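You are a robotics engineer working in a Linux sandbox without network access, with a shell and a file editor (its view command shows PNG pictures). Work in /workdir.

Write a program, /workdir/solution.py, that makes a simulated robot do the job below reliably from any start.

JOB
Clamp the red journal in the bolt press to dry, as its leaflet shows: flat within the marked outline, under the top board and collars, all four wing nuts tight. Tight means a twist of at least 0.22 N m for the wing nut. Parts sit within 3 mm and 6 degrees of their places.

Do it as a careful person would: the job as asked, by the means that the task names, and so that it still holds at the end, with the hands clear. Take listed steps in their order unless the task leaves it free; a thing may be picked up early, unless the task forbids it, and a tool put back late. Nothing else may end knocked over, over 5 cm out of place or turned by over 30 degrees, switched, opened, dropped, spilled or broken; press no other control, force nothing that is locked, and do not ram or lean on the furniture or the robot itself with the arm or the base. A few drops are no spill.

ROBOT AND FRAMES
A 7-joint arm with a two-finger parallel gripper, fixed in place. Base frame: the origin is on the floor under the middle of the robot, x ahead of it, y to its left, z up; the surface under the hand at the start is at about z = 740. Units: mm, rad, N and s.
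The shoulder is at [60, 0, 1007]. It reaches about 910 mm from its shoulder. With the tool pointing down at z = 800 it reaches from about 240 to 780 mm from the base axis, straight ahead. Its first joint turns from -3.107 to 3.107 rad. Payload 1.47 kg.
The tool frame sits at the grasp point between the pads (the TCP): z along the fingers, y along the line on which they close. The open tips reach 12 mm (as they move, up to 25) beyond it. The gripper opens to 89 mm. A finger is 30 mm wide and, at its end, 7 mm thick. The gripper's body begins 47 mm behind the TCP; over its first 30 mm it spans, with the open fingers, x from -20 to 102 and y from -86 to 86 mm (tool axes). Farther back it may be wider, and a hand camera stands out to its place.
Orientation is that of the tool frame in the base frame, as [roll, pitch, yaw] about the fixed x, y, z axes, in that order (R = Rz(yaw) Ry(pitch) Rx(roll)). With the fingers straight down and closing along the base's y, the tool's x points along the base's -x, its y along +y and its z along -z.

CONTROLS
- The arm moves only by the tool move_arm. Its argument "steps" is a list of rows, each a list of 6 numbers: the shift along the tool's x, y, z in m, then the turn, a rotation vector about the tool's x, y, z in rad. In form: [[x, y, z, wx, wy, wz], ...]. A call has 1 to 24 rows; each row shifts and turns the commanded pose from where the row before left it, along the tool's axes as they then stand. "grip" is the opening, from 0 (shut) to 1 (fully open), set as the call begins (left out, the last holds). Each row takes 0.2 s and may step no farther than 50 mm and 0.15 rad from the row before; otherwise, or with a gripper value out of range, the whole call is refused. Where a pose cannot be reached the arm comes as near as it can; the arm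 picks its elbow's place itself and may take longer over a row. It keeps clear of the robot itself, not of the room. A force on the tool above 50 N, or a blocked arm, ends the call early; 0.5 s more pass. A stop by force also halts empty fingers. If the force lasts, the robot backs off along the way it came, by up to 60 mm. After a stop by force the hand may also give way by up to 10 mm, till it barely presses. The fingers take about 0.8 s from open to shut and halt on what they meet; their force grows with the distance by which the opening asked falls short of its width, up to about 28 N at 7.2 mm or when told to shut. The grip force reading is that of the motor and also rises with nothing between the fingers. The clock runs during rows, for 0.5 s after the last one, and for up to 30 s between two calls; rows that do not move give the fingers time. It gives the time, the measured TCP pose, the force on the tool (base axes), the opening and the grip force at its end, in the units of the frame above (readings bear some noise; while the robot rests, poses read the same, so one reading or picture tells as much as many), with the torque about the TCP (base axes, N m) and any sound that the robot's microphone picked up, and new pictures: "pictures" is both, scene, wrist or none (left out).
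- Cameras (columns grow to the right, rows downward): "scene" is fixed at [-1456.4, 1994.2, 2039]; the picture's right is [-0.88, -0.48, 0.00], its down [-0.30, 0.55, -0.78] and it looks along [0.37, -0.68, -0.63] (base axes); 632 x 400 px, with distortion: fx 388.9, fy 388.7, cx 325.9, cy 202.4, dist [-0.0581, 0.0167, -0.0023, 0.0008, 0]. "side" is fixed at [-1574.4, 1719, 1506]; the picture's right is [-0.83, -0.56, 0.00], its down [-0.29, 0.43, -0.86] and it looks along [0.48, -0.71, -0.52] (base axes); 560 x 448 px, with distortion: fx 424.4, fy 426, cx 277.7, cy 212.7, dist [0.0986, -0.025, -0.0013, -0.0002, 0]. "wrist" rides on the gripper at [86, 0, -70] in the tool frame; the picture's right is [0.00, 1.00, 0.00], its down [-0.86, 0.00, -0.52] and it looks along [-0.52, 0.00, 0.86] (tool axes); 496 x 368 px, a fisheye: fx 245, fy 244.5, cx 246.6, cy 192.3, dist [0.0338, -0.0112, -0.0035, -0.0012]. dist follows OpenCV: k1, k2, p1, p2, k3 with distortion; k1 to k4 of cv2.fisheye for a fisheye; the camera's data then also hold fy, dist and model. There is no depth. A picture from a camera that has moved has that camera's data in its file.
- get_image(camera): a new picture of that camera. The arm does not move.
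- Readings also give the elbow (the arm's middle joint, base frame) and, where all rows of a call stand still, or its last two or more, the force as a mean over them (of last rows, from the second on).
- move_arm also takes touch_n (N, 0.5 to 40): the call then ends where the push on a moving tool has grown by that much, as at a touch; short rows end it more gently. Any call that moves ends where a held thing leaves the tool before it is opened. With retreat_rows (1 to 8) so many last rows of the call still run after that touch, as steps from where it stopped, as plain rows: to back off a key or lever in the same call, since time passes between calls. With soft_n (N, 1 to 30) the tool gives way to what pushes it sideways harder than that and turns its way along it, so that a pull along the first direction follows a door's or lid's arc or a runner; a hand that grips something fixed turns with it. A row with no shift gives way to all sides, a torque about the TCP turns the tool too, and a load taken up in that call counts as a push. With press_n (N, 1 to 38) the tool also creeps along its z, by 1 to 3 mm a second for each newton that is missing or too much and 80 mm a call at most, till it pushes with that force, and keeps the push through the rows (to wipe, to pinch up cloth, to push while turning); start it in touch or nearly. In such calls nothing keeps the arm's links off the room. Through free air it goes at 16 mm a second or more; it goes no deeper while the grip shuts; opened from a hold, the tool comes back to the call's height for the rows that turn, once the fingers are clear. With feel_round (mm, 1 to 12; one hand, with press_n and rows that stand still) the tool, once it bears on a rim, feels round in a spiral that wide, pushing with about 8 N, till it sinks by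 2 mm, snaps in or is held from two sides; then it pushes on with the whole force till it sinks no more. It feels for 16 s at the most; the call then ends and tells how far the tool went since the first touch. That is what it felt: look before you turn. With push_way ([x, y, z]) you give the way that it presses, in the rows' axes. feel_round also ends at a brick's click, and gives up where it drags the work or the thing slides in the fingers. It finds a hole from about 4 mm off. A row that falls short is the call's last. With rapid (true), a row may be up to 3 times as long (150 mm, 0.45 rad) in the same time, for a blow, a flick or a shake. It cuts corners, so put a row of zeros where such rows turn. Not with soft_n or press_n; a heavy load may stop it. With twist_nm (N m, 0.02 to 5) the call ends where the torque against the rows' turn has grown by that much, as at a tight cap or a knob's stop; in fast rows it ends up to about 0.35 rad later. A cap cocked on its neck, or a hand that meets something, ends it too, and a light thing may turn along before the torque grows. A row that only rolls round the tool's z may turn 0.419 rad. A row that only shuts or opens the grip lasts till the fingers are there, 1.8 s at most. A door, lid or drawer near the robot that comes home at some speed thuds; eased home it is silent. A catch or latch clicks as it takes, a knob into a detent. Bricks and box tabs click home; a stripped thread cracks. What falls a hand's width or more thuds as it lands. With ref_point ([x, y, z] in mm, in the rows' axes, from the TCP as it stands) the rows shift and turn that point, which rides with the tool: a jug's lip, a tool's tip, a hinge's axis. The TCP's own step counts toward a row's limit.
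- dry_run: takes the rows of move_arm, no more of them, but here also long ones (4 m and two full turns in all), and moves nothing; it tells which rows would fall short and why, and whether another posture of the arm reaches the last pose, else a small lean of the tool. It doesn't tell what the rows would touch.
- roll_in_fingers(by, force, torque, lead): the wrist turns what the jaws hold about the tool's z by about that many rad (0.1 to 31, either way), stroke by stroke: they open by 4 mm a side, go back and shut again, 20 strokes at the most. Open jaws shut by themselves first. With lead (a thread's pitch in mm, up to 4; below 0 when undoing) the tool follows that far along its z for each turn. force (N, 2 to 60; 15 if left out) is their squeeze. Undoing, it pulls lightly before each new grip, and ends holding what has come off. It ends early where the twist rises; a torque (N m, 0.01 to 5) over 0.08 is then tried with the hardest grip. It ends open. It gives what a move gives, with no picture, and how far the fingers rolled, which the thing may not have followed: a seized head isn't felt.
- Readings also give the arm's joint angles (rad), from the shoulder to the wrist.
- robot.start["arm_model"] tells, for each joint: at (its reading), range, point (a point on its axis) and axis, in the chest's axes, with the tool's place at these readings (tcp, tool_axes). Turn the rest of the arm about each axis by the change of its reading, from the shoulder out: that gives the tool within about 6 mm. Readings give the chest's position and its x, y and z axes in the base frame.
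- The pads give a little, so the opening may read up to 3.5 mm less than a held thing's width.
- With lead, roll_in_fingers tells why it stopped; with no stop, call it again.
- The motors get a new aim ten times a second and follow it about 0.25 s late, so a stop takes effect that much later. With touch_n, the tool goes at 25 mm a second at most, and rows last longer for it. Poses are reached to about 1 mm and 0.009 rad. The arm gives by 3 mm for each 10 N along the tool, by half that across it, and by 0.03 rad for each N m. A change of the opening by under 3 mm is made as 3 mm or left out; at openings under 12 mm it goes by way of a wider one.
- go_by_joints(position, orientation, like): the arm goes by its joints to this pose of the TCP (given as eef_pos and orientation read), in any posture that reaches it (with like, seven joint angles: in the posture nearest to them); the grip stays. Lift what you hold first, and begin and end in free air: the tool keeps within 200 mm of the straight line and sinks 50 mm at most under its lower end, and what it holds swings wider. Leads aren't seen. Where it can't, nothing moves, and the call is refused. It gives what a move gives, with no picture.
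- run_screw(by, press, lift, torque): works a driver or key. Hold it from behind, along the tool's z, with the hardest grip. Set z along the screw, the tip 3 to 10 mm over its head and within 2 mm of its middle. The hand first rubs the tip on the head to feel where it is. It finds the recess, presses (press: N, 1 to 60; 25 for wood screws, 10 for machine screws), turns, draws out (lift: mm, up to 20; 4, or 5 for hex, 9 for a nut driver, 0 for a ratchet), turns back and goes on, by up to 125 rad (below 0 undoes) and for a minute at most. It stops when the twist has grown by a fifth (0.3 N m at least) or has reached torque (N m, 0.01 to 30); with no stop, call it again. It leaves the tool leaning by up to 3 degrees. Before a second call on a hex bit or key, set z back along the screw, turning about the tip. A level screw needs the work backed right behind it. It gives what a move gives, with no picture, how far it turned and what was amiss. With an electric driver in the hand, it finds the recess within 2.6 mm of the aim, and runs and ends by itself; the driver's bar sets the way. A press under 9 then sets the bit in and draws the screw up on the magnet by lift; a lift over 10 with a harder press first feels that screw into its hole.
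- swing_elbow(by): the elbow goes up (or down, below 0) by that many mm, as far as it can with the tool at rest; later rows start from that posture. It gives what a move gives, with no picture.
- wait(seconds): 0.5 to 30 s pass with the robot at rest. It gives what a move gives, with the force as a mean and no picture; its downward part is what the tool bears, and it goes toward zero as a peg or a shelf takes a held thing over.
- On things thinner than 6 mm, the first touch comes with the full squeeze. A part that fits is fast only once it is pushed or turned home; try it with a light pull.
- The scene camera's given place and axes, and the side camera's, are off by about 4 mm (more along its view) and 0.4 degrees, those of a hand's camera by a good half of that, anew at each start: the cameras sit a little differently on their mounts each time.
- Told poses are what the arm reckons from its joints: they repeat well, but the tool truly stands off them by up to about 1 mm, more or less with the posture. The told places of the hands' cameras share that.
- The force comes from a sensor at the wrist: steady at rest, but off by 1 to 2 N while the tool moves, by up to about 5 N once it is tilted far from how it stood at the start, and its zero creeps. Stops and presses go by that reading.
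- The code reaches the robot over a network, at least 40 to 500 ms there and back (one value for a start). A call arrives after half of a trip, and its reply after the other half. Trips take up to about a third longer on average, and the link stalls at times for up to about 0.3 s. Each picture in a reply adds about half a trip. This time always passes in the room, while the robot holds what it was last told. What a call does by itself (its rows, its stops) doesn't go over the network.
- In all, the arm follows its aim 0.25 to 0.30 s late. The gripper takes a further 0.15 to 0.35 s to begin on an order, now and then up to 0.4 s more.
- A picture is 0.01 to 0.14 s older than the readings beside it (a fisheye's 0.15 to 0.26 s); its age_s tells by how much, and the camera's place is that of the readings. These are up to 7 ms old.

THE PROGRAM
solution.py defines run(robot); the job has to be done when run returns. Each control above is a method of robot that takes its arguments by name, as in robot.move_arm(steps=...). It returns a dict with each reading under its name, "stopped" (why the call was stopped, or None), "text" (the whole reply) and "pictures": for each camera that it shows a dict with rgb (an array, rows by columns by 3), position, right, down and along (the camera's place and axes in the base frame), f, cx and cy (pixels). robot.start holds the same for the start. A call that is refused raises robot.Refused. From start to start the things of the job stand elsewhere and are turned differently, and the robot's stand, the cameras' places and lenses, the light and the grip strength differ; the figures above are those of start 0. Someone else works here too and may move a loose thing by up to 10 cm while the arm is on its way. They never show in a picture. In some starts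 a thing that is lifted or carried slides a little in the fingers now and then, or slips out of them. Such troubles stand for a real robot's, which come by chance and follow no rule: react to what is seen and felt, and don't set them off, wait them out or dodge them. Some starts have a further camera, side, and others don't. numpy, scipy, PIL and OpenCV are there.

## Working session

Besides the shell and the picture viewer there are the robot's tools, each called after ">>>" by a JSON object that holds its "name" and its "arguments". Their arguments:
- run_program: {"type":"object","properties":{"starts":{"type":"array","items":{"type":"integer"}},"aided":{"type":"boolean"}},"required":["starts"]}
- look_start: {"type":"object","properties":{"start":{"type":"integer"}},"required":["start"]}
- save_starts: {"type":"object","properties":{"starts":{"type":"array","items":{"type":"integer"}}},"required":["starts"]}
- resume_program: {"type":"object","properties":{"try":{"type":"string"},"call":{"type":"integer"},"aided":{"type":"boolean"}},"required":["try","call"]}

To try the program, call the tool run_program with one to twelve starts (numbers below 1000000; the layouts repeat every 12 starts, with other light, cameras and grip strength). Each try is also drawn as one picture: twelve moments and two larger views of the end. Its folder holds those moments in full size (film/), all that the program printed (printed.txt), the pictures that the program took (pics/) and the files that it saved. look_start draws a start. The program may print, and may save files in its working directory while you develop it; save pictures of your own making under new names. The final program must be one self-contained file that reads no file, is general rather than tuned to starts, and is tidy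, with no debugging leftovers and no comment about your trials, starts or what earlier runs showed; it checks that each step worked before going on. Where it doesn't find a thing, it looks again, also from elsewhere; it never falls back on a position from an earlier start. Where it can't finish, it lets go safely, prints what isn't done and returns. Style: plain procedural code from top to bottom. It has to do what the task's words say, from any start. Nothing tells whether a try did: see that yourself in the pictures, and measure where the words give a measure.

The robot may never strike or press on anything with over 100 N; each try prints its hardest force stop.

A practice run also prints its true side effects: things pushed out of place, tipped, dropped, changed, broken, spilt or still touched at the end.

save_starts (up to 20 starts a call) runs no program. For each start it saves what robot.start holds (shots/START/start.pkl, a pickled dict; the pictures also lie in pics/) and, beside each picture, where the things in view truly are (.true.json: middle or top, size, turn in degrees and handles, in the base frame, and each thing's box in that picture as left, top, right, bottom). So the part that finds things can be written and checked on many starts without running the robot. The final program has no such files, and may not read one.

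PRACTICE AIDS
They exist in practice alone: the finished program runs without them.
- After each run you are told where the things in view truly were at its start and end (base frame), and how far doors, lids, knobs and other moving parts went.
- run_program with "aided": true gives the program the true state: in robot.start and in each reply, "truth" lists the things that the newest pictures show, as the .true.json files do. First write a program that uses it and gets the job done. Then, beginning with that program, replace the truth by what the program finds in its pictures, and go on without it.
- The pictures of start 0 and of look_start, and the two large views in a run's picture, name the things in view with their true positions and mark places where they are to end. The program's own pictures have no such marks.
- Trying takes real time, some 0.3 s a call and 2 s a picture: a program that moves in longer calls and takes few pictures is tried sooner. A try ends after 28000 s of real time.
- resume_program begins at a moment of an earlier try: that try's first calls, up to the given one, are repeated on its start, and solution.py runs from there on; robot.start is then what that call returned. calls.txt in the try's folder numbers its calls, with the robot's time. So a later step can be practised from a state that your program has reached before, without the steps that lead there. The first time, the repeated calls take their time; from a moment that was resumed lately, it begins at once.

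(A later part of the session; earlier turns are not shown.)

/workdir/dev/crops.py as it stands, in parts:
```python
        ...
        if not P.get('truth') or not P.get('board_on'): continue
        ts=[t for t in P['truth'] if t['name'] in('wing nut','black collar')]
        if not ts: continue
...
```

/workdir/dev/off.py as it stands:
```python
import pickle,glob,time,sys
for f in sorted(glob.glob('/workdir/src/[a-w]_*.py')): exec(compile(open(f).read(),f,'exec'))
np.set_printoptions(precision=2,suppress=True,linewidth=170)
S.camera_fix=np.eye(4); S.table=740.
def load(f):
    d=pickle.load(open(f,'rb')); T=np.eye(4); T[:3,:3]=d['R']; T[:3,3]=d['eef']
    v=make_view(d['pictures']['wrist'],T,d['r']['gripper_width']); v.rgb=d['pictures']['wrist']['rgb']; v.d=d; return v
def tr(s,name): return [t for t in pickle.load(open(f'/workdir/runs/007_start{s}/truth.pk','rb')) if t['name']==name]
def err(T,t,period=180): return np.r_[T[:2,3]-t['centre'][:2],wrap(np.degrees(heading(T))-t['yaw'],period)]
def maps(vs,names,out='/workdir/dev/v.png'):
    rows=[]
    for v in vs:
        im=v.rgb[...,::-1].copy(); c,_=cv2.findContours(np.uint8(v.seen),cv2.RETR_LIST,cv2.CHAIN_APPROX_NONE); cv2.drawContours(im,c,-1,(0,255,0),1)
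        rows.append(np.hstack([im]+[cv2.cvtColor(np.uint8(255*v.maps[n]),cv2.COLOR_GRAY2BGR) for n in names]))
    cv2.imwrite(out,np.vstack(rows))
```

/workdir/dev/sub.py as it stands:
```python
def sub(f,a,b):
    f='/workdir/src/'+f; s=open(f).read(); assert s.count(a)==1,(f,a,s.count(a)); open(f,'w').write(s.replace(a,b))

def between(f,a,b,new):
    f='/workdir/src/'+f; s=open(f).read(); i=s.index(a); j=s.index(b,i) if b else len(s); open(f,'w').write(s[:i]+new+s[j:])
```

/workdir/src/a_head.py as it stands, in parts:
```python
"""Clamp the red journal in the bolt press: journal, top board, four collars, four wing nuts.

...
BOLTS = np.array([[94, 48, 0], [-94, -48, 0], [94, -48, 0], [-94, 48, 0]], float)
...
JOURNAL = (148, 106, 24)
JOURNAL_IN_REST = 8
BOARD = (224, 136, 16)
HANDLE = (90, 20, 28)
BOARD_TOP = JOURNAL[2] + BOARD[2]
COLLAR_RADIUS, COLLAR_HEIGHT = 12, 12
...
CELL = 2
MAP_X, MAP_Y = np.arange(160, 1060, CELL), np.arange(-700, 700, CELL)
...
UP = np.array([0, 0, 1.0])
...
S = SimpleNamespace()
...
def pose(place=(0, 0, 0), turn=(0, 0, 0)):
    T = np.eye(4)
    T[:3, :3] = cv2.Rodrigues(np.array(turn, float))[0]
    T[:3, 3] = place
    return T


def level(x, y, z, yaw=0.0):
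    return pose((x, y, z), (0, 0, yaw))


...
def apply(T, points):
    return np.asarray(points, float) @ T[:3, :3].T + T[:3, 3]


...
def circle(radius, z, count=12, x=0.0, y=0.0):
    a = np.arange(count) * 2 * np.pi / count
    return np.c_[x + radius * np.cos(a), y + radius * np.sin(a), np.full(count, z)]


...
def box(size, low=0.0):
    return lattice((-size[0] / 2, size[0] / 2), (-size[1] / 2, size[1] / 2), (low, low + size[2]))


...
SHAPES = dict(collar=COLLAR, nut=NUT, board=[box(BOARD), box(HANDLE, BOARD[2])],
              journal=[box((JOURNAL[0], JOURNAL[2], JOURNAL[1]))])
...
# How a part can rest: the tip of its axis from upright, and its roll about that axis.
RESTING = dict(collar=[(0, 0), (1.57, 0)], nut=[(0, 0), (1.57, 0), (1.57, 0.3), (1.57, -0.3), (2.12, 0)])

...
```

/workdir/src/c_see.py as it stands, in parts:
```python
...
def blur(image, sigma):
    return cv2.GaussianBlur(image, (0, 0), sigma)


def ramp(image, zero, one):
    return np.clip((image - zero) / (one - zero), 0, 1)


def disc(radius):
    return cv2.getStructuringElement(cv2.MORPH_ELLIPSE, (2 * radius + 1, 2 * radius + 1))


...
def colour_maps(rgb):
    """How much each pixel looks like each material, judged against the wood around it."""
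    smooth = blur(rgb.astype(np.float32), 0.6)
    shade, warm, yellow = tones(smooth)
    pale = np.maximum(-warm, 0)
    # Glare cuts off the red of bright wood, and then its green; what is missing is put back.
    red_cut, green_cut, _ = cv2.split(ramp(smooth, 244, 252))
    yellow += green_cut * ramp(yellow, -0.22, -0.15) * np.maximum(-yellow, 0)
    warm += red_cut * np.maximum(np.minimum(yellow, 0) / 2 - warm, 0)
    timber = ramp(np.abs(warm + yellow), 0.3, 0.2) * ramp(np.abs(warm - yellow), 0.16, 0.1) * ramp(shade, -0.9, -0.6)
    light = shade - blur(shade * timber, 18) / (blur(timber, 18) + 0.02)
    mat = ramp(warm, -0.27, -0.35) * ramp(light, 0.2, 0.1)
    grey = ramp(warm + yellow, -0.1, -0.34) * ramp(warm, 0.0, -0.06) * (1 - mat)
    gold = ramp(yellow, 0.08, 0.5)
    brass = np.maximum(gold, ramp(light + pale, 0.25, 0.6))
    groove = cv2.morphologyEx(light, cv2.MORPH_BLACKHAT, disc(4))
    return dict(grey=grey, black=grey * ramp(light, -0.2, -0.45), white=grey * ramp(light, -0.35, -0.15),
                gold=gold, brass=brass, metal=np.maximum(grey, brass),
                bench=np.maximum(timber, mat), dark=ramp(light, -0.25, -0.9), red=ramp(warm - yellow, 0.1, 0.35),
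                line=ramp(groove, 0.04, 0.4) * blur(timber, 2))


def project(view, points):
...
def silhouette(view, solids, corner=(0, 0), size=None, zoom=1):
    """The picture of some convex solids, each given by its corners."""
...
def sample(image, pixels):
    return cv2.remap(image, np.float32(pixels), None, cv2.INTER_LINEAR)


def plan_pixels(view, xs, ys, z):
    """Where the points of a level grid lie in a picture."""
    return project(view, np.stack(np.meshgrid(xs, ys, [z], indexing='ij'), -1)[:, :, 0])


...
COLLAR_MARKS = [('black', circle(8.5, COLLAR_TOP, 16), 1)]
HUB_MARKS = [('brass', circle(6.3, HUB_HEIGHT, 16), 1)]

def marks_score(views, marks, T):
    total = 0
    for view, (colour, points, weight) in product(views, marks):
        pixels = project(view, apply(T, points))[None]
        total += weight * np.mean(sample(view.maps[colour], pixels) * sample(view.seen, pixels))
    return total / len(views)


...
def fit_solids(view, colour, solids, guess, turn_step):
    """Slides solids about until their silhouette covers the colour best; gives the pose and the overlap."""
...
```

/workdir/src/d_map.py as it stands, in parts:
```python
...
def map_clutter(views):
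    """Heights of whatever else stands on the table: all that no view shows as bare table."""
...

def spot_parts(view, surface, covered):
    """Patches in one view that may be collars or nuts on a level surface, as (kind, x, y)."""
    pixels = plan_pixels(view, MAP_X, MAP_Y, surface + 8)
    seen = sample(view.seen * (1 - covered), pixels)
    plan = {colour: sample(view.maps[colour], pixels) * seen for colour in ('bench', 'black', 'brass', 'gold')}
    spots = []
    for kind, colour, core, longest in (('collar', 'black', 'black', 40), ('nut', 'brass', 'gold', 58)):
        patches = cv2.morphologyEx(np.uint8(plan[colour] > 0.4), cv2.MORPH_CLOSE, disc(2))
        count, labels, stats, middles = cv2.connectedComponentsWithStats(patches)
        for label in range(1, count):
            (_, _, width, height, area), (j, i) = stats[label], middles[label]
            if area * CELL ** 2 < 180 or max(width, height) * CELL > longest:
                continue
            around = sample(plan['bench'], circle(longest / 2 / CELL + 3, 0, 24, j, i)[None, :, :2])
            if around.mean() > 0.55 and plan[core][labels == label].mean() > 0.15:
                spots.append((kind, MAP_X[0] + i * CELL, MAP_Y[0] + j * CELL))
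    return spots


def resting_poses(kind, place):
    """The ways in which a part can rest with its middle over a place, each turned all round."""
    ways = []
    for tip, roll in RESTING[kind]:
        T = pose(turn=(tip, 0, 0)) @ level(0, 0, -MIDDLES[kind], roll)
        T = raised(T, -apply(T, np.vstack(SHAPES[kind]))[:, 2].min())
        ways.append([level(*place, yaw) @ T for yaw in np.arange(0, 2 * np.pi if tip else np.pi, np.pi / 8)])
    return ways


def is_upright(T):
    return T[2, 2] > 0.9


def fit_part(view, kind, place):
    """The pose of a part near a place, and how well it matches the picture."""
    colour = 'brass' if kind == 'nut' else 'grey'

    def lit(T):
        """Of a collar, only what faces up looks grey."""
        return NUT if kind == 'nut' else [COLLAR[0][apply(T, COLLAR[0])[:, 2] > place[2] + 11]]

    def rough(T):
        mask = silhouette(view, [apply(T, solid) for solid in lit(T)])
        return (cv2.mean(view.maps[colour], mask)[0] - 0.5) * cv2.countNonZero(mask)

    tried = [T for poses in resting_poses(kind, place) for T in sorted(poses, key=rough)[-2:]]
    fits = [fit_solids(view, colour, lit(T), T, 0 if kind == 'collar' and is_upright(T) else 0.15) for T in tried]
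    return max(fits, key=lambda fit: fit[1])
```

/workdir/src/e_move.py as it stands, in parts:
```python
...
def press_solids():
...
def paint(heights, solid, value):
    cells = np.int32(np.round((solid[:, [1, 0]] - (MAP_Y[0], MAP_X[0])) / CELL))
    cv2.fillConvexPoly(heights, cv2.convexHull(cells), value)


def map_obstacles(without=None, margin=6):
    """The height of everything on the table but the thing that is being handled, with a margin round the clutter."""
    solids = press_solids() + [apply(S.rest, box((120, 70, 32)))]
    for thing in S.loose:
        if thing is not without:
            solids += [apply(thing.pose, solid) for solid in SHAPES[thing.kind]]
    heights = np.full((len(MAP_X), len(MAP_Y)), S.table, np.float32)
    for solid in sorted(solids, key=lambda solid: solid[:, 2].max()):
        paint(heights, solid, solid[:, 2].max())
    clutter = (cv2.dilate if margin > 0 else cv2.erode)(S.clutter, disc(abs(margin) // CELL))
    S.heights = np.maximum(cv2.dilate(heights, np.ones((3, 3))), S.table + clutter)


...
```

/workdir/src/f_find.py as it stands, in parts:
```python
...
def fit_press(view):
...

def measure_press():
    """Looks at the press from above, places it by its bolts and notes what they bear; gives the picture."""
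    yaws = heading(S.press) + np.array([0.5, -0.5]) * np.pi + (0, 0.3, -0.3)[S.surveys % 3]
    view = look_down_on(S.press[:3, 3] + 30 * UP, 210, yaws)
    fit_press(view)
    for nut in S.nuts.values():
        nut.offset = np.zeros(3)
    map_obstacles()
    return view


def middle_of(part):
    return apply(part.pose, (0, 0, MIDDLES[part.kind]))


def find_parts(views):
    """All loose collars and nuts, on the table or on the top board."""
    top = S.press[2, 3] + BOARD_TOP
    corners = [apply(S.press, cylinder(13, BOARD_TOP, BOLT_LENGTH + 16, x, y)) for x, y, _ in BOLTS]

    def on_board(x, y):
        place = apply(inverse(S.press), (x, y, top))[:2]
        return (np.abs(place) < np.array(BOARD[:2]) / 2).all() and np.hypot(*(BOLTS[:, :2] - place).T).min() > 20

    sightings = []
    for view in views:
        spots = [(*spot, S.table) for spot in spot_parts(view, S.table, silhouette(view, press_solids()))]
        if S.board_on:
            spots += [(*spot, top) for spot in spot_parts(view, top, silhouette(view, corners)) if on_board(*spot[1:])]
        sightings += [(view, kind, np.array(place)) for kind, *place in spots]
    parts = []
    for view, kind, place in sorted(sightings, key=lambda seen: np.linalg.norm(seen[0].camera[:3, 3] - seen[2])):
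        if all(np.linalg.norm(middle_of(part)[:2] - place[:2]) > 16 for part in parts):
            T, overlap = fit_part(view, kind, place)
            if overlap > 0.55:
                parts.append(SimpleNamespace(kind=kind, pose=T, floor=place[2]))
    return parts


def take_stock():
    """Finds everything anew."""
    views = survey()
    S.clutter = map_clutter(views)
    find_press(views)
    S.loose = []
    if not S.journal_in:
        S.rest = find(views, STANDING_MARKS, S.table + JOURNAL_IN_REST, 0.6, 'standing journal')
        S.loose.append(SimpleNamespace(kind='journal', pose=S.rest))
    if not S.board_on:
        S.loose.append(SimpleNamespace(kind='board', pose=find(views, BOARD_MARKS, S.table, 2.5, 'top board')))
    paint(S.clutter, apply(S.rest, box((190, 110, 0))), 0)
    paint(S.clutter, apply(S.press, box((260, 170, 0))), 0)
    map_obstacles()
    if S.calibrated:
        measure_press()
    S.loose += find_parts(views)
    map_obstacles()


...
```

```bash
cd /workdir; python3 - <<'E'
exec(open('/workdir/dev/sub.py').read())
sub('a_head.py',"(1.57, -0.3), (2.12, 0)])","(1.57, -0.3), (2.12, 0), (3.14, 0)])")
sub('c_see.py',"""    return dict(grey=grey, black=grey * ramp(light, -0.2, -0.45), white=grey * ramp(light, -0.35, -0.15),
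                gold=gold, brass=brass, metal=np.maximum(grey, brass),
""","""    black = grey * ramp(light, -0.2, -0.45)
    return dict(light=light, grey=grey, black=black, sooty=np.maximum(black, ramp(light, -0.6, -0.9) * (1 - gold)),
                white=grey * ramp(light, -0.35, -0.15), gold=gold, brass=brass, metal=np.maximum(grey, brass),
""")
sub('c_see.py',"HUB_MARKS =","BORE_MARKS = [('light', circle(8.5, COLLAR_HEIGHT, 16), 1), ('light', circle(2, COLLAR_HEIGHT, 8), -1)]\nHUB_MARKS =")
between('d_map.py','def spot_parts(','def resting_poses','''def past_press(view, floor):
    """The view without the pixels in which the press may hide a part that lies on a floor of that height."""
    solids = [np.maximum(solid, (floor + 10) * UP + (-1e4, -1e4, 0))
              for solid in press_solids() if solid[:, 2].max() > floor + 10]
    return SimpleNamespace(**dict(vars(view), seen=view.seen * (1 - silhouette(view, solids))))


def spot_parts(views):
    """Patches on the table, the top board or its handle that may be parts, as (kind, place, the best view of it)."""
    floors = np.full((len(MAP_X), len(MAP_Y)), S.table, np.float32)
    for solid in (apply(S.press, solid + JOURNAL[2] * UP) for solid in SHAPES['board'] if S.board_on):
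        paint(floors, solid, solid[:, 2].max())
    places = np.dstack([*np.meshgrid(MAP_X, MAP_Y, indexing='ij'), floors])
    pixels, weights = [np.float32(project(view, places + 8 * UP)) for view in views], []
    for view, at in zip(views, pixels):
        rays = view.camera[:3, 3] - places
        seen = sum((floors == floor) * sample(past_press(view, floor).seen, at) for floor in np.unique(floors))
        weights.append(seen * (400 * rays[..., 2] / (rays ** 2).sum(2)) ** 2)
    cover = np.maximum(sum(weights), 0.1)
    plan = {colour: sum(sample(view.maps[colour], at) * weight for view, at, weight in zip(views, pixels, weights)) / cover
            for colour in ('bench', 'black', 'brass', 'gold')}
    bench = np.float32(np.where(cover > 0.1, plan['bench'], floors > S.table))
    spots = []
    for kind, colour, core, radius in (('collar', 'black', 'black', 24), ('nut', 'brass', 'gold', 33)):
        strength = blur(plan[colour], 2.5) * (blur(plan[core], 2.5) > 0.1)
        for i, j in np.argwhere((strength > 0.3) & (strength == cv2.dilate(strength, disc(7)))):
            if sample(bench, circle(radius / CELL, 0, 24, j, i)[None, :, :2]).mean() > 0.45:
                spots.append((strength[i, j], kind, places[i, j], views[np.argmax([weight[i, j] for weight in weights])]))
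    return [spot[1:] for spot in sorted(spots, key=lambda spot: -spot[0])]


''')
between('d_map.py','def fit_part(',None,'''def fit_part(view, kind, place):
    """The pose of a part near a place, and how well it matches the picture."""
    view, colour = past_press(view, place[2]), 'brass' if kind == 'nut' else 'sooty'
    if kind == 'collar':
        T, overlap = fit_solids(view, 'grey', [circle(COLLAR_RADIUS, COLLAR_HEIGHT, 24)], level(*place), 0)
        if marks_score([view], BORE_MARKS, T) > 0.25:
            return T, overlap

    def rough(T):
        mask = silhouette(view, [apply(T, solid) for solid in SHAPES[kind]]) * np.uint8(view.seen)
        return (cv2.mean(view.maps[colour], mask)[0] - 0.5) * cv2.countNonZero(mask)

    tried = [T for poses in resting_poses(kind, place) for T in sorted(poses, key=rough)[-2:]]
    return max((fit_solids(view, colour, SHAPES[kind], T, 0.15) for T in tried), key=lambda fit: fit[1])
''')
between('f_find.py','def find_parts(','def take_stock','''def find_parts(views):
    """All loose collars and nuts."""
    parts = []
    for kind, place, view in spot_parts(views):
        T, overlap = fit_part(view, kind, place)
        part = SimpleNamespace(kind=kind, pose=T, floor=place[2])
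        if overlap > 0.45 and all(np.linalg.norm(middle_of(part) - middle_of(other)) > 12 for other in parts):
            parts.append(part)
    return parts


''')
sub('f_find.py','''        measure_press()
    S.loose += find_parts(views)''','''        views.append(measure_press())
    S.loose += find_parts(views)''')
E
cat > dev/t39.py <<'E'
exec(open('/workdir/dev/off.py').read())
L=pickle.load(open('/workdir/dev/close.pk','rb')); rng=np.random.default_rng(1)
R=[]
for f,t in L:
    if 'collar' not in t['name']: continue
    v=load(f); P=v.d; S.camera_fix,S.press,S.table,S.collars,S.board_on,S.nuts=P['fix'],P['press'],P['table'],P['collars'],True,P.get('nuts',{}); S.journal_in=True
    floor=S.table+(0 if t['centre'][2]<790 else 74 if t['centre'][2]<840 else 102)
    place=np.r_[t['centre'][:2]+rng.uniform(-5,5,2),floor]; w=past_press(v,floor)
    T,ov=fit_solids(w,'grey',[circle(12,12,24)],level(*place),0); b=marks_score([w],BORE_MARKS,T)
    side=60<t['tilt']<120
    T2,ov2=fit_part(v,'collar',place); m=apply(T2,(0,0,6))
    R.append((side,b,ov,ov2,T2[2,2]<.5,*(m[:2]-t['centre'][:2])))
    if side or b<.35 or ov<.7: print(f[14:],t['tilt'],np.array(R[-1]))
R=np.array(R); print(np.percentile(R[R[:,0]==0],[0,5,50,95,100],axis=0))
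E
python3 dev/t39.py
```

```text
020_start120/v0320_hover_over.pkl 0 [ 0.   -0.3   0.76  0.91  0.    0.87  0.79]
020_start123/v0261_hover_over.pkl 90 [ 1.   -0.36  0.59  0.84  0.    2.27  0.84]
020_start123/v0264_hover_over.pkl 90 [ 1.   -0.37  0.61  0.86  1.   -1.5  -1.11]
020_start124/v0223_hover_over.pkl 90 [ 1.   -0.25  0.82  0.83  1.    2.59  0.95]
020_start124/v0226_hover_over.pkl 90 [ 1.   -0.32  0.78  0.79  1.    2.77  1.24]
020_start124/v0274_hover_over.pkl 90 [ 1.    0.16  0.81  0.89  1.    1.35 -0.12]
020_start124/v0277_hover_over.pkl 90 [ 1.   -0.13  0.86  0.91  1.    1.04  0.51]
020_start124/v0346_hover_over.pkl 90 [ 1.   -0.25  0.83  0.92  1.    1.54  1.32]
020_start124/v0414_drag_clear.pkl 90 [ 1.   -0.16  0.68  0.8   0.   -1.27 -0.43]
020_start129/v0266_hover_over.pkl 90 [ 1.   -0.11  0.81  0.9   1.    0.09 -0.29]
020_start129/v0271_hover_over.pkl 90 [ 1.   -0.07  0.6   0.84  1.    0.58 -1.12]
020_start129/v0276_hover_over.pkl 90 [ 1.    0.01  0.8   0.9   0.   -1.99 -4.96]
020_start129/v0338_hover_over.pkl 90 [ 1.   -0.23  0.61  0.9   1.   -0.08 -0.88]
020_start129/v0343_hover_over.pkl 90 [ 1.   -0.1   0.75  0.9   1.   -0.09 -0.22]
020_start129/v0348_hover_over.pkl 90 [ 1.   -0.19  0.68  0.9   1.    0.6  -1.09]
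020_start129/v0365_hover_over.pkl 90 [ 1.   -0.13  0.65  0.91  1.    0.21 -0.94]
020_start129/v0370_hover_over.pkl 90 [ 1.   -0.37  0.62  0.9   1.   -0.75 -1.22]
020_start129/v0373_hover_over.pkl 90 [ 1.   -0.3   0.62  0.9   1.   -0.78 -0.87]
020_start130/v0288_hover_over.pkl 90 [ 1.    0.07  0.61  0.87  1.    2.82 -1.77]
020_start130/v0317_hover_over.pkl 90 [ 1.    0.02  0.59  0.86  1.    2.45 -1.5 ]
020_start130/v0344_drag_clear.pkl 90 [ 1.    0.02  0.6   0.86  1.    2.12 -1.81]
020_start130/v0370_hover_over.pkl 90 [ 1.    0.05  0.6   0.86  1.    2.56 -1.64]
020_start130/v0397_hover_over.pkl 90 [ 1.    0.04  0.59  0.85  1.    2.45 -2.  ]
020_start130/v0400_hover_over.pkl 90 [ 1.    0.06  0.58  0.84  1.    2.21 -1.81]
020_start130/v0421_hover_over.pkl 90 [ 1.   -0.23  0.78  0.89  1.    1.91 -2.47]
020_start130/v0424_hover_over.pkl 90 [ 1.   -0.34  0.73  0.9   1.    1.9  -2.12]
020_start130/v0487_hover_over.pkl 90 [ 1.   -0.26  0.7   0.9   1.    0.73 -2.08]
020_start130/v0490_hover_over.pkl 90 [ 1.   -0.36  0.71  0.9   1.    1.34 -1.59]
[[ 0.   -0.3   0.73  0.73  0.   -1.97 -2.58]
 [ 0.    0.81  0.82  0.82  0.   -1.07 -1.65]
 [ 0.    1.35  0.87  0.87  0.    0.53  0.37]
 [ 0.    1.76  0.9   0.91  0.    2.38  2.45]
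 [ 0.    1.96  0.92  0.92  0.    2.88  3.2 ]]
```

```bash
cd /workdir; python3 - <<'E'
exec(open('/workdir/dev/sub.py').read())
sub('a_head.py',"collar=[(0, 0), (1.57, 0)], nut","collar=[(1.57, 0)], nut")
sub('d_map.py',"BORE_MARKS, T) > 0.25","BORE_MARKS, T) > 0.4")
E
cat > dev/reg2.py <<'E'
exec(open('/workdir/dev/off.py').read())
import collections
tot=collections.Counter()
for d in sorted(sum((glob.glob('/workdir/runs/'+g) for g in sys.argv[1:]),[])):
    fs=sorted(glob.glob(d+'/v*.pkl')); last=None
    for k,f in enumerate(fs):
        if 'measure_press' not in f or k<6 or not all('survey' in x for x in fs[k-6:k]): continue
        P=pickle.load(open(f,'rb'))
        if not P['board_on']: continue
        T={}
        for x in fs[k-6:k+1]:
            for t in pickle.load(open(x,'rb'))['truth']:
                if t['name'] in('wing nut','black collar'): T[t['name'],*t['centre']]=t
        true=[]
        for t in T.values():
            if all(np.linalg.norm(np.subtract(t['centre'],u['centre']))>4 for u in true): true.append(t)
        key=sorted((round(t['centre'][0]/5),round(t['centre'][1]/5)) for t in true)
        if key==last: continue
        last=key
        S.camera_fix,S.press,S.table,S.board_on,S.collars,S.nuts=P['fix'],P['press'],P['table'],True,P['collars'],P.get('nuts',{}); S.journal_in=True
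        vs=[load(x) for x in fs[k-6:k+1]]
        try: fit_press(vs[-1])
        except Setback: print(d[-12:],f[-24:-18],'press?'); continue
        b=apply(S.press,BOLTS); true=[t for t in true if np.hypot(*(b[:,:2]-t['centre'][:2]).T).min()>7]
        t0=time.process_time(); parts=find_parts(vs); t0=time.process_time()-t0
        D=np.array([[np.linalg.norm(middle_of(p)-t['centre'])+100*(p.kind not in t['name']) for t in true]+[99] for p in parts]+[[99]*(len(true)+1)])
        miss=[(t['name'][-4:],*map(int,t['centre']),t['tilt']) for t,m in zip(true,D.min(0)) if m>13]; false=[(p.kind,*map(int,middle_of(p))) for p,m in zip(parts,D.min(1)) if m>13]
        tot.update(n=len(true),miss=len(miss),false=len(false),surveys=1,cpu=t0)
        if miss or false: print(d[-12:],f[-24:-18],'missed',miss,'false',false,flush=True)
print(tot)
E
python3 dev/reg2.py '020_start12[0-5]' > /tmp/r1.txt & python3 dev/reg2.py '020_start12[6-9]' '020_start13*' > /tmp/r2.txt; wait; cat /tmp/r1.txt /tmp/r2.txt
```

```text
020_start120 /v0137 missed [(' nut', 531, 172, 748, 90), (' nut', 691, 225, 748, 90)] false [('nut', 758, 500, 747), ('nut', 759, 486, 747), ('collar', 817, 263, 751)]
020_start120 /v0271 missed [] false [('collar', 817, 264, 751), ('collar', 852, 261, 751)]
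020_start121 /v0133 missed [] false [('collar', 664, -664, 751), ('collar', 533, -661, 751), ('nut', 941, -66, 751)]
020_start121 /v0270 missed [] false [('collar', 531, -661, 751), ('collar', 666, -661, 751), ('nut', 967, -177, 747)]
020_start121 /v0357 missed [] false [('collar', 665, -664, 751), ('collar', 534, -658, 751), ('nut', 949, -30, 747)]
020_start121 /v0443 missed [] false [('collar', 665, -663, 751), ('collar', 533, -662, 751), ('nut', 945, -78, 749)]
020_start121 /v0525 missed [] false [('collar', 666, -661, 751), ('collar', 530, -661, 751), ('nut', 966, -154, 749)]
020_start121 /v0600 missed [] false [('collar', 665, -661, 751), ('collar', 534, -659, 751), ('nut', 948, -30, 747)]
020_start121 /v0637 missed [(' nut', 406, 495, 751, 0)] false [('collar', 667, -666, 751), ('collar', 534, -662, 751), ('collar', 861, -543, 751), ('nut', 945, -58, 747)]
020_start121 /v0762 missed [] false [('collar', 666, -660, 751), ('collar', 531, -662, 751), ('nut', 966, -153, 749), ('collar', 636, 474, 751)]
020_start121 /v0864 missed [] false [('nut', 406, 513, 747), ('collar', 533, -659, 751), ('nut', 949, -28, 747)]
020_start121 /v0915 missed [] false [('collar', 665, -663, 751), ('collar', 531, -664, 751), ('nut', 947, -58, 749)]
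020_start121 /v0954 missed [(' nut', 396, 512, 748, 122)] false [('collar', 529, -663, 751), ('collar', 666, -661, 751), ('nut', 966, -180, 749)]
020_start121 /v1024 missed [(' nut', 409, 521, 748, 90)] false [('collar', 533, -662, 751), ('collar', 861, -544, 751), ('nut', 944, -59, 749)]
020_start121 /v1065 missed [(' nut', 397, 503, 748, 90), (' nut', 408, 528, 748, 90)] false [('collar', 531, -661, 751), ('collar', 666, -660, 751), ('nut', 400, 516, 747), ('nut', 966, -181, 749), ('collar', 800, 404, 751), ('nut', 969, -127, 747)]
020_start121 /v1109 missed [] false [('collar', 533, -659, 751), ('nut', 953, -43, 747)]
020_start122 /v0255 missed [] false [('collar', 197, 26, 745), ('collar', 220, -36, 751), ('collar', 236, -194, 751), ('nut', 871, -236, 747)]
020_start122 /v0389 missed [] false [('collar', 222, 148, 745), ('collar', 234, 73, 751), ('nut', 963, -104, 747), ('collar', 235, 8, 751)]
020_start122 /v0451 missed [(' nut', 654, 57, 748, 90)] false [('nut', 946, -231, 747)]
020_start122 /v0514 missed [] false [('collar', 220, -32, 751), ('collar', 199, 29, 745), ('nut', 700, 403, 751), ('nut', 872, -236, 747)]
020_start122 /v0620 missed [] false [('collar', 212, 20, 751), ('collar', 222, 144, 745), ('collar', 235, 76, 751), ('nut', 962, -103, 749), ('collar', 208, 3, 751)]
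020_start122 /v0709 missed [] false [('nut', 945, -228, 749)]
020_start122 /v0972 missed [] false [('collar', 217, -39, 751), ('collar', 200, 31, 745), ('nut', 904, -235, 748)]
020_start123 /v0104 missed [] false [('nut', 756, 434, 748), ('collar', 813, 211, 751)]
020_start123 /v0217 missed [] false [('collar', 184, -159, 751), ('nut', 726, 384, 748)]
020_start123 /v0304 missed [] false [('collar', 185, -160, 751), ('collar', 186, -18, 745), ('nut', 722, 389, 748)]
020_start123 /v0430 missed [] false [('nut', 757, 431, 748), ('collar', 810, 211, 751), ('collar', 381, -115, 751)]
020_start123 /v0608 missed [] false [('collar', 189, 9, 751), ('nut', 394, -222, 751), ('collar', 811, 211, 751), ('nut', 756, 435, 748), ('collar', 380, -115, 751)]
020_start124 /v0106 missed [] false [('collar', 188, 199, 751), ('collar', 196, 115, 751)]
020_start124 /v0218 missed [] false [('collar', 815, 216, 751)]
020_start124 /v0559 missed [] false [('collar', 189, 197, 751), ('collar', 194, 117, 745), ('collar', 550, -63, 825)]
020_start124 /v0734 missed [] false [('collar', 815, 216, 751)]
020_start124 /v0898 missed [] false [('collar', 190, 199, 751), ('collar', 197, 113, 751), ('nut', 535, -13, 747)]
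020_start124 /v1042 missed [] false [('nut', 300, -112, 751), ('nut', 319, -116, 749), ('collar', 815, 216, 751)]
020_start125 /v0139 missed [] false [('nut', 690, 315, 747)]
020_start125 /v0254 missed [] false [('nut', 892, -60, 747), ('nut', 900, -174, 747)]
020_start125 /v0645 missed [] false [('collar', 857, 263, 751), ('nut', 895, -66, 747), ('nut', 897, -166, 751)]
020_start125 /v0713 missed [] false [('nut', 876, 130, 747), ('nut', 756, -133, 751)]
020_start125 /v0826 missed [] false [('nut', 901, -57, 747), ('nut', 902, -156, 747)]
020_start125 /v0865 missed [] false [('nut', 835, -180, 747)]
Counter({'n': 172, 'false': 112, 'cpu': 68.78504633700001, 'surveys': 45, 'miss': 8})
020_start126 /v0104 missed [] false [('collar', 617, -617, 750), ('collar', 484, -617, 750), ('collar', 482, -655, 750), ('nut', 719, 580, 747)]
020_start126 /v0244 missed [] false [('collar', 682, -240, 750), ('collar', 619, -616, 750), ('collar', 482, -663, 750), ('collar', 483, -614, 750), ('nut', 729, 92, 747), ('nut', 736, -103, 747), ('nut', 397, 231, 747), ('nut', 568, 343, 747), ('nut', 900, -28, 747)]
020_start126 /v0305 missed [] false [('collar', 618, -617, 750), ('collar', 482, -619, 750), ('collar', 482, -654, 750), ('collar', 813, 413, 750)]
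020_start126 /v0392 missed [] false [('collar', 481, -681, 750), ('collar', 620, -615, 750), ('collar', 482, -612, 750), ('collar', 802, 412, 750)]
020_start126 /v0462 missed [] false [('collar', 616, -617, 750), ('collar', 482, -664, 750), ('collar', 484, -613, 750), ('collar', 808, 411, 750)]
020_start126 /v0577 missed [] false [('collar', 617, -620, 750), ('collar', 484, -615, 750), ('collar', 482, -656, 750), ('collar', 822, 413, 750), ('nut', 717, 585, 747)]
020_start126 /v0641 missed [] false [('collar', 481, -697, 750), ('collar', 621, -615, 750), ('collar', 480, -614, 750), ('collar', 843, 400, 750)]
020_start126 /v0732 missed [] false [('collar', 616, -615, 750), ('collar', 481, -664, 750), ('collar', 482, -614, 750), ('collar', 806, 412, 750), ('collar', 750, 455, 750)]
020_start126 /v0923 missed [] false [('collar', 620, -615, 750), ('collar', 481, -611, 750), ('collar', 802, 412, 750), ('collar', 750, 453, 750)]
020_start127 /v0333 missed [] false [('nut', 899, -265, 751), ('nut', 868, -208, 747)]
020_start127 /v0614 missed [] false [('nut', 726, 378, 747)]
020_start127 /v0733 missed [] false [('nut', 728, 381, 747), ('nut', 892, -99, 747)]
020_start127 /v0876 missed [] false [('nut', 899, -262, 751), ('nut', 812, -216, 747)]
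020_start128 /v0128 missed [] false [('collar', 618, -617, 751), ('collar', 482, -617, 751), ('collar', 185, 125, 745), ('collar', 481, -657, 751), ('collar', 813, 413, 751)]
020_start128 /v0265 missed [] false [('collar', 483, -611, 751), ('collar', 805, 413, 751), ('collar', 617, -612, 751), ('nut', 858, -78, 747), ('collar', 756, 453, 751)]
020_start128 /v0394 missed [] false [('collar', 617, -612, 751), ('collar', 483, -612, 751), ('collar', 806, 413, 751), ('collar', 750, 454, 751)]
020_start128 /v0553 missed [] false [('collar', 483, -612, 751), ('collar', 617, -610, 751), ('collar', 805, 413, 751), ('nut', 858, -80, 747), ('collar', 755, 454, 751)]
020_start128 /v0662 missed [] false [('collar', 617, -613, 751), ('collar', 484, -612, 751), ('collar', 807, 414, 751), ('collar', 751, 455, 751)]
020_start129 /v0135 missed [(' nut', 495, 156, 748, 90), (' nut', 516, 233, 748, 90)] false [('nut', 757, 495, 747), ('collar', 829, 257, 751)]
020_start129 /v0163 missed [(' nut', 516, 233, 748, 90), ('llar', 692, -57, 746, 0)] false [('collar', 811, 262, 751), ('collar', 852, 259, 751)]
020_start129 /v0261 missed [] false [('nut', 888, -169, 749), ('collar', 814, 262, 751)]
020_start129 /v0309 missed [(' nut', 495, 156, 748, 90), (' nut', 516, 233, 748, 90)] false [('nut', 758, 496, 747), ('nut', 910, -254, 747)]
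020_start129 /v0497 missed [] false [('nut', 891, -189, 749), ('collar', 808, 262, 751)]
020_start129 /v0670 missed [] false [('collar', 812, 262, 751)]
020_start129 /v0764 missed [] false [('nut', 902, -175, 749), ('collar', 818, 262, 751)]
020_start129 /v0898 missed [] false [('collar', 813, 261, 751), ('collar', 829, 259, 751)]
020_start129 /v0957 missed [] false [('collar', 810, 263, 751), ('nut', 904, -173, 749)]
020_start130 /v0138 missed [] false [('nut', 967, -285, 751), ('nut', 838, 418, 749), ('nut', 946, -219, 747)]
020_start130 /v0208 missed [] false [('nut', 943, -233, 747), ('nut', 945, -191, 751)]
020_start130 /v0283 missed [] false [('nut', 980, -278, 747), ('nut', 893, -211, 747)]
020_start130 /v0482 missed [] false [('nut', 904, -239, 747), ('nut', 951, -210, 751)]
020_start131 /v0102 missed [] false [('nut', 757, 438, 748)]
020_start131 /v0217 missed [] false [('nut', 722, 381, 748), ('collar', 809, 211, 751), ('nut', 884, -205, 748)]
020_start131 /v0315 missed [] false [('nut', 627, -273, 748)]
020_start131 /v0532 missed [] false [('nut', 726, 380, 748), ('collar', 810, 212, 751), ('nut', 885, -205, 748)]
020_start131 /v0639 missed [] false [('nut', 793, 414, 749)]
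020_start131 /v0699 missed [] false [('nut', 759, 430, 748)]
020_start131 /v0853 missed [] false [('nut', 723, 379, 748), ('collar', 810, 211, 751), ('nut', 883, -193, 751)]
Counter({'n': 165, 'false': 112, 'cpu': 69.22665235599999, 'surveys': 41, 'miss': 6})
```

```bash
cd /workdir; cat > dev/t40.py <<'E'
exec(open('/workdir/dev/off.py').read())
rows=[]
for run,n,c in (('020_start120',137,(531,172,748)),('020_start129',163,(516,233,748)),('020_start129',163,(692,-57,746)),('020_start122',451,(654,57,748)),('020_start126',244,(729,92,747)),('020_start124',898,(535,-13,747))):
    fs=[f for f in sorted(glob.glob(f'/workdir/runs/{run}/v*.pkl')) if int(f.split('/')[-1][1:5])<=n][-7:]
    ims=[]
    for f in fs:
        v=load(f); S.camera_fix=v.d['fix']; g=np.float32(plan_pixels(v,c[0]+np.arange(40,-40,-.7),c[1]+np.arange(40,-40,-.7),c[2]))
        ims.append(np.hstack([sample(np.ascontiguousarray(v.rgb[...,::-1]),g),np.uint8(255*np.dstack([sample(v.maps[k]*v.seen,g) for k in('black','brass','gold')]))]))
    rows.append(np.hstack(ims))
cv2.imwrite('/workdir/dev/v.png',np.vstack(rows))
E
python3 dev/t40.py
```

```text
(no output)
```

View /workdir/dev/v.png

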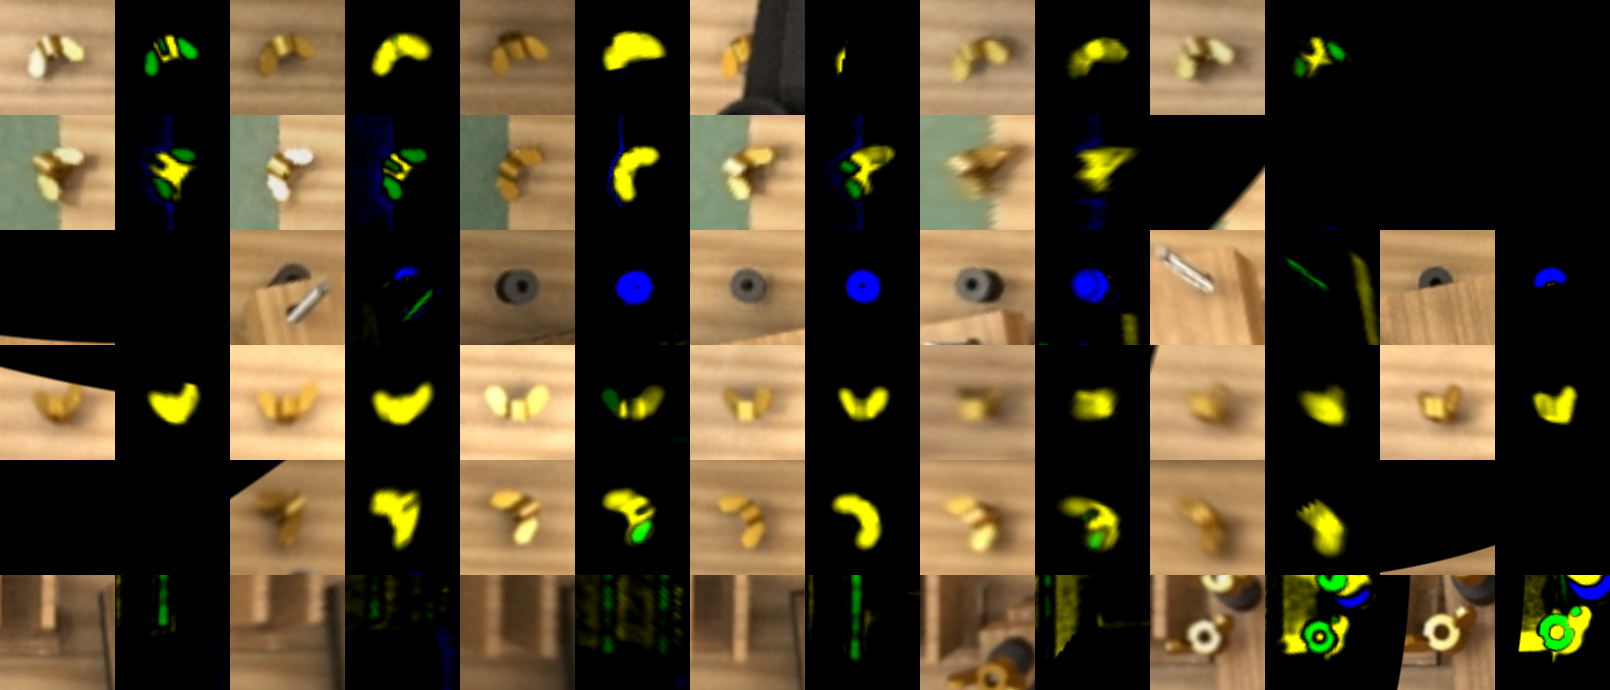

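```bash
cd /workdir; python3 - <<'E'
exec(open('/workdir/dev/sub.py').read())
sub('c_see.py',"brass = np.maximum(gold, ramp(light + pale, 0.25, 0.6))","brass = cv2.morphologyEx(np.maximum(gold, ramp(light + pale, 0.25, 0.6)), cv2.MORPH_CLOSE, disc(1))")
between('d_map.py',"    bench = np.float32(np.where(cover","def resting_poses",'''    bench = np.float32(np.where(cover > 0.1, plan['bench'], floors > S.table))
    elsewhere = cv2.erode(S.clutter, disc(2))
    paint(elsewhere, apply(S.rest, box(REST)), 1)
    spots = []
    for kind, colour, core, radius in (('collar', 'black', 'black', 24), ('nut', 'brass', 'gold', 33)):
        strength = blur(plan[colour], 2.5) * (blur(plan[core], 2.5) > 0.1)
        for i, j in np.argwhere((strength > 0.3) & (strength == cv2.dilate(strength, disc(7))) & (elsewhere == 0)):
            around = sample(bench, circle(radius / CELL, 0, 24, j, i)[None, :, :2]).mean()
            if around > 0.5 and np.hypot(*places[i, j, :2]) > 250:
                best = [k for k in np.argsort([-weight[i, j] for weight in weights])[:3] if weights[k][i, j] > 0]
                spots.append((strength[i, j], kind, places[i, j], [views[k] for k in best]))
    return [spot[1:] for spot in sorted(spots, key=lambda spot: -spot[0])]


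''')
sub('d_map.py','as (kind, place, the best view of it)','as (kind, place, its best views)')
sub('a_head.py','JOURNAL_IN_REST = 8\n','JOURNAL_IN_REST = 8\nREST = (120, 70, 32)\n')
sub('e_move.py','box((120, 70, 32))','box(REST)')
between('f_find.py','def find_parts(','def take_stock','''def find_parts(views):
    """All loose collars and nuts."""
    parts = []
    for kind, place, best_views in spot_parts(views):
        if all(np.linalg.norm(middle_of(other)[:2] - place[:2]) > 12 for other in parts):
            T, overlap = max((fit_part(view, kind, place) for view in best_views), key=lambda fit: fit[1])
            part = SimpleNamespace(kind=kind, pose=T, floor=place[2])
            if overlap > 0.55 and all(np.linalg.norm(middle_of(part) - middle_of(other)) > 14 for other in parts):
                parts.append(part)
    return parts


''')
s=open('/workdir/dev/reg2.py').read()
s=s.replace("        b=apply(S.press,BOLTS);","""        S.clutter=map_clutter(vs[:6]); r=[t for v in vs for t in v.d['truth'] if t['name']=='book rest'][0]; S.rest=level(*r['centre'][:2],748,np.radians(r['yaw']+90))
        paint(S.clutter, apply(S.rest, box((190, 110, 0))), 0); paint(S.clutter, apply(S.press, box((260, 170, 0))), 0)
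        b=apply(S.press,BOLTS);""")
open('/workdir/dev/reg2.py','w').write(s)
E
python3 dev/reg2.py '020_start12[0-5]' > /tmp/r1.txt & python3 dev/reg2.py '020_start12[6-9]' '020_start13*' > /tmp/r2.txt; wait; cat /tmp/r1.txt /tmp/r2.txt
```

```text
020_start120 /v0137 missed [] false [('collar', 814, 264, 751)]
020_start120 /v0271 missed [] false [('collar', 817, 264, 751), ('collar', 855, 252, 751)]
020_start121 /v0270 missed [] false [('collar', 534, -659, 751), ('collar', 666, -661, 751)]
020_start121 /v0443 missed [(' nut', 401, 500, 751, 0)] false []
020_start121 /v0525 missed [] false [('collar', 666, -661, 751), ('collar', 535, -658, 751)]
020_start121 /v0762 missed [] false [('collar', 666, -660, 751), ('collar', 534, -659, 751)]
020_start126 /v0104 missed [] false [('collar', 482, -655, 750), ('nut', 716, 581, 747)]Traceback (most recent call last):
  File "/workdir/dev/reg2.py", line 24, in <module>
    S.clutter=map_clutter(vs[:6]); r=[t for v in vs for t in v.d['truth'] if t['name']=='book rest'][0]; S.rest=level(*r['centre'][:2],748,np.radians(r['yaw']+90))
                                     ~~~~~~~~~~~~~~~~~~~~~~~~~~~~~~~~~~~~~~~~~~~~~~~~~~~~~~~~~~~~~~~^^^
IndexError: list index out of range
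Traceback (most recent call last):
  File "/workdir/dev/reg2.py", line 24, in <module>
    S.clutter=map_clutter(vs[:6]); r=[t for v in vs for t in v.d['truth'] if t['name']=='book rest'][0]; S.rest=level(*r['centre'][:2],748,np.radians(r['yaw']+90))
                                     ~~~~~~~~~~~~~~~~~~~~~~~~~~~~~~~~~~~~~~~~~~~~~~~~~~~~~~~~~~~~~~~^^^
IndexError: list index out of range
```

```bash
cd /workdir; python3 - <<'E'
s=open('/workdir/dev/reg2.py').read()
s=s.replace("r=[t for v in vs for t in v.d['truth'] if t['name']=='book rest'][0]","r=next(t for x in fs[k::-1] for t in pickle.load(open(x,'rb'))['truth'] if t['name']=='book rest')")
s=s.replace("tot=collections.Counter()","""tot=collections.Counter(); OV={}; GOOD=[]; _fp=fit_part
def fit_part(*a):
    r=_fp(*a); OV[r[0].tobytes()]=r[1]; return r""")
s=s.replace("false=[(p.kind,*map(int,middle_of(p)))","false=[(p.kind,*map(int,middle_of(p)),round(float(OV[p.pose.tobytes()]),2))")
s=s.replace("        tot.update(","        GOOD+=[(p.kind,bool(is_upright(p.pose)),OV[p.pose.tobytes()]) for p,m in zip(parts,D.min(1)) if m<13]\n        tot.update(")
s+="for k in {g[:2] for g in GOOD}: print(k,np.sort([g[2] for g in GOOD if g[:2]==k])[:10])\n"
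open('/workdir/dev/reg2.py','w').write(s)
E
python3 dev/reg2.py '020_start12[0-5]' > /tmp/r1.txt & python3 dev/reg2.py '020_start12[6-9]' '020_start13*' > /tmp/r2.txt; wait; cat /tmp/r1.txt /tmp/r2.txt
```

```text
020_start120 /v0137 missed [] false [('collar', 814, 264, 751, 0.57)]
020_start120 /v0271 missed [] false [('collar', 817, 264, 751, 0.58), ('collar', 855, 252, 751, 0.64)]
020_start121 /v0270 missed [] false [('collar', 534, -659, 751, 0.61), ('collar', 666, -661, 751, 0.58)]
020_start121 /v0443 missed [(' nut', 401, 500, 751, 0)] false []
020_start121 /v0525 missed [] false [('collar', 666, -661, 751, 0.59), ('collar', 535, -658, 751, 0.61)]
020_start121 /v0762 missed [] false [('collar', 666, -660, 751, 0.6), ('collar', 534, -659, 751, 0.6)]
020_start121 /v0864 missed [] false [('nut', 406, 512, 747, 0.7), ('collar', 865, -548, 751, 0.6)]
020_start121 /v0954 missed [(' nut', 396, 512, 748, 122)] false [('collar', 534, -657, 751, 0.62), ('collar', 666, -661, 751, 0.59)]
020_start121 /v1024 missed [(' nut', 409, 521, 748, 90)] false []
020_start121 /v1065 missed [(' nut', 397, 503, 748, 90), (' nut', 408, 528, 748, 90)] false [('collar', 533, -658, 751, 0.62), ('collar', 666, -660, 751, 0.59), ('nut', 401, 516, 747, 0.61)]
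020_start123 /v0104 missed [] false [('collar', 813, 211, 751, 0.57)]
020_start123 /v0304 missed [] false [('nut', 717, 389, 747, 0.6)]
020_start123 /v0430 missed [] false [('collar', 810, 211, 751, 0.59), ('collar', 381, -115, 751, 0.88)]
020_start123 /v0608 missed [] false [('nut', 394, -223, 751, 0.77), ('collar', 811, 211, 751, 0.58), ('nut', 720, 367, 751, 0.56), ('collar', 380, -115, 751, 0.88)]
020_start124 /v0559 missed [] false [('collar', 550, -63, 825, 0.69)]
020_start124 /v1042 missed [] false [('nut', 300, -112, 751, 0.78), ('nut', 319, -116, 749, 0.74)]
020_start125 /v0139 missed [] false [('nut', 779, 433, 747, 0.56)]
020_start125 /v0500 missed [] false [('nut', 782, 432, 751, 0.56)]
020_start125 /v0713 missed [] false [('nut', 876, 130, 747, 0.78), ('nut', 757, -132, 751, 0.71)]
020_start125 /v0826 missed [] false [('collar', 879, -661, 751, 0.57)]
Counter({'n': 172, 'cpu': 128.34827606300007, 'surveys': 45, 'false': 32, 'miss': 5})
('collar', True) [0.79 0.81 0.82 0.82 0.83 0.83 0.83 0.83 0.83 0.83]
('nut', False) [0.55 0.64 0.67 0.67 0.68 0.68 0.68 0.68 0.69 0.69]
('nut', True) [0.64 0.67 0.69 0.77 0.79 0.8  0.81 0.81 0.82 0.82]
('collar', False) [0.74 0.78 0.78 0.8  0.86 0.86]
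020_start126 /v0104 missed [] false [('collar', 482, -655, 750, 0.63), ('nut', 716, 581, 747, 0.61)]
020_start126 /v0244 missed [] false [('collar', 684, -239, 744, 0.82), ('collar', 488, -629, 750, 0.56), ('nut', 729, 92, 747, 0.77), ('nut', 736, -103, 747, 0.78), ('nut', 395, 229, 747, 0.7), ('nut', 568, 343, 747, 0.7)]
020_start126 /v0392 missed [] false [('collar', 483, -660, 750, 0.7), ('collar', 620, -615, 750, 0.57), ('collar', 484, -612, 750, 0.61)]
020_start126 /v0462 missed [] false [('collar', 485, -628, 750, 0.59)]
020_start126 /v0577 missed [] false [('nut', 720, 583, 747, 0.56)]
020_start126 /v0641 missed [] false [('collar', 483, -657, 750, 0.7), ('collar', 621, -615, 750, 0.58), ('collar', 484, -613, 750, 0.6)]
020_start126 /v0923 missed [] false [('collar', 622, -676, 750, 0.6), ('collar', 485, -613, 750, 0.6)]
020_start127 /v0222 missed [] false [('nut', 727, 386, 747, 0.64)]
020_start127 /v0614 missed [] false [('nut', 725, 378, 747, 0.63)]
020_start127 /v0733 missed [] false [('nut', 728, 382, 747, 0.59)]
020_start128 /v0265 missed [] false [('collar', 483, -611, 751, 0.63), ('collar', 617, -612, 751, 0.59)]
020_start128 /v0394 missed [] false [('collar', 481, -626, 751, 0.61), ('collar', 811, 417, 751, 0.56)]
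020_start128 /v0553 missed [] false [('collar', 484, -610, 751, 0.62), ('collar', 617, -610, 751, 0.61), ('collar', 142, -492, 751, 0.57)]
020_start128 /v0662 missed [] false [('collar', 485, -622, 751, 0.59), ('collar', 811, 415, 751, 0.55)]
020_start129 /v0163 missed [] false [('collar', 811, 262, 751, 0.58)]
020_start129 /v0309 missed [] false [('nut', 684, 475, 749, 0.6)]
020_start129 /v0497 missed [] false [('nut', 714, 370, 749, 0.6), ('collar', 805, 262, 751, 0.57)]
020_start129 /v0670 missed [] false [('collar', 812, 262, 751, 0.56)]
020_start129 /v0764 missed [] false [('collar', 804, 263, 751, 0.55)]
020_start129 /v0957 missed [] false [('collar', 805, 263, 751, 0.56)]
020_start130 /v0138 missed [] false [('nut', 840, 392, 747, 0.69), ('collar', 196, -425, 751, 0.56)]
020_start130 /v0283 missed [] false [('collar', 234, -520, 751, 0.59)]
020_start131 /v0217 missed [] false [('nut', 726, 383, 748, 0.63)]
020_start131 /v0315 missed [] false [('nut', 795, 422, 749, 0.63), ('nut', 629, -273, 748, 0.7), ('collar', 807, 214, 751, 0.58)]
020_start131 /v0639 missed [] false [('collar', 926, 196, 751, 0.59), ('collar', 808, 213, 751, 0.6)]
Counter({'n': 165, 'cpu': 136.64903961299999, 'false': 46, 'surveys': 41, 'miss': 0})
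('nut', True) [0.73 0.76 0.8  0.8  0.82 0.83 0.83 0.84 0.87]
('collar', False) [0.81 0.81 0.82 0.83 0.84 0.85]
('nut', False) [0.65 0.66 0.67 0.69 0.7  0.7  0.7  0.7  0.71 0.72]
('collar', True) [0.72 0.77 0.78 0.78 0.8  0.8  0.8  0.8  0.81 0.81]
```

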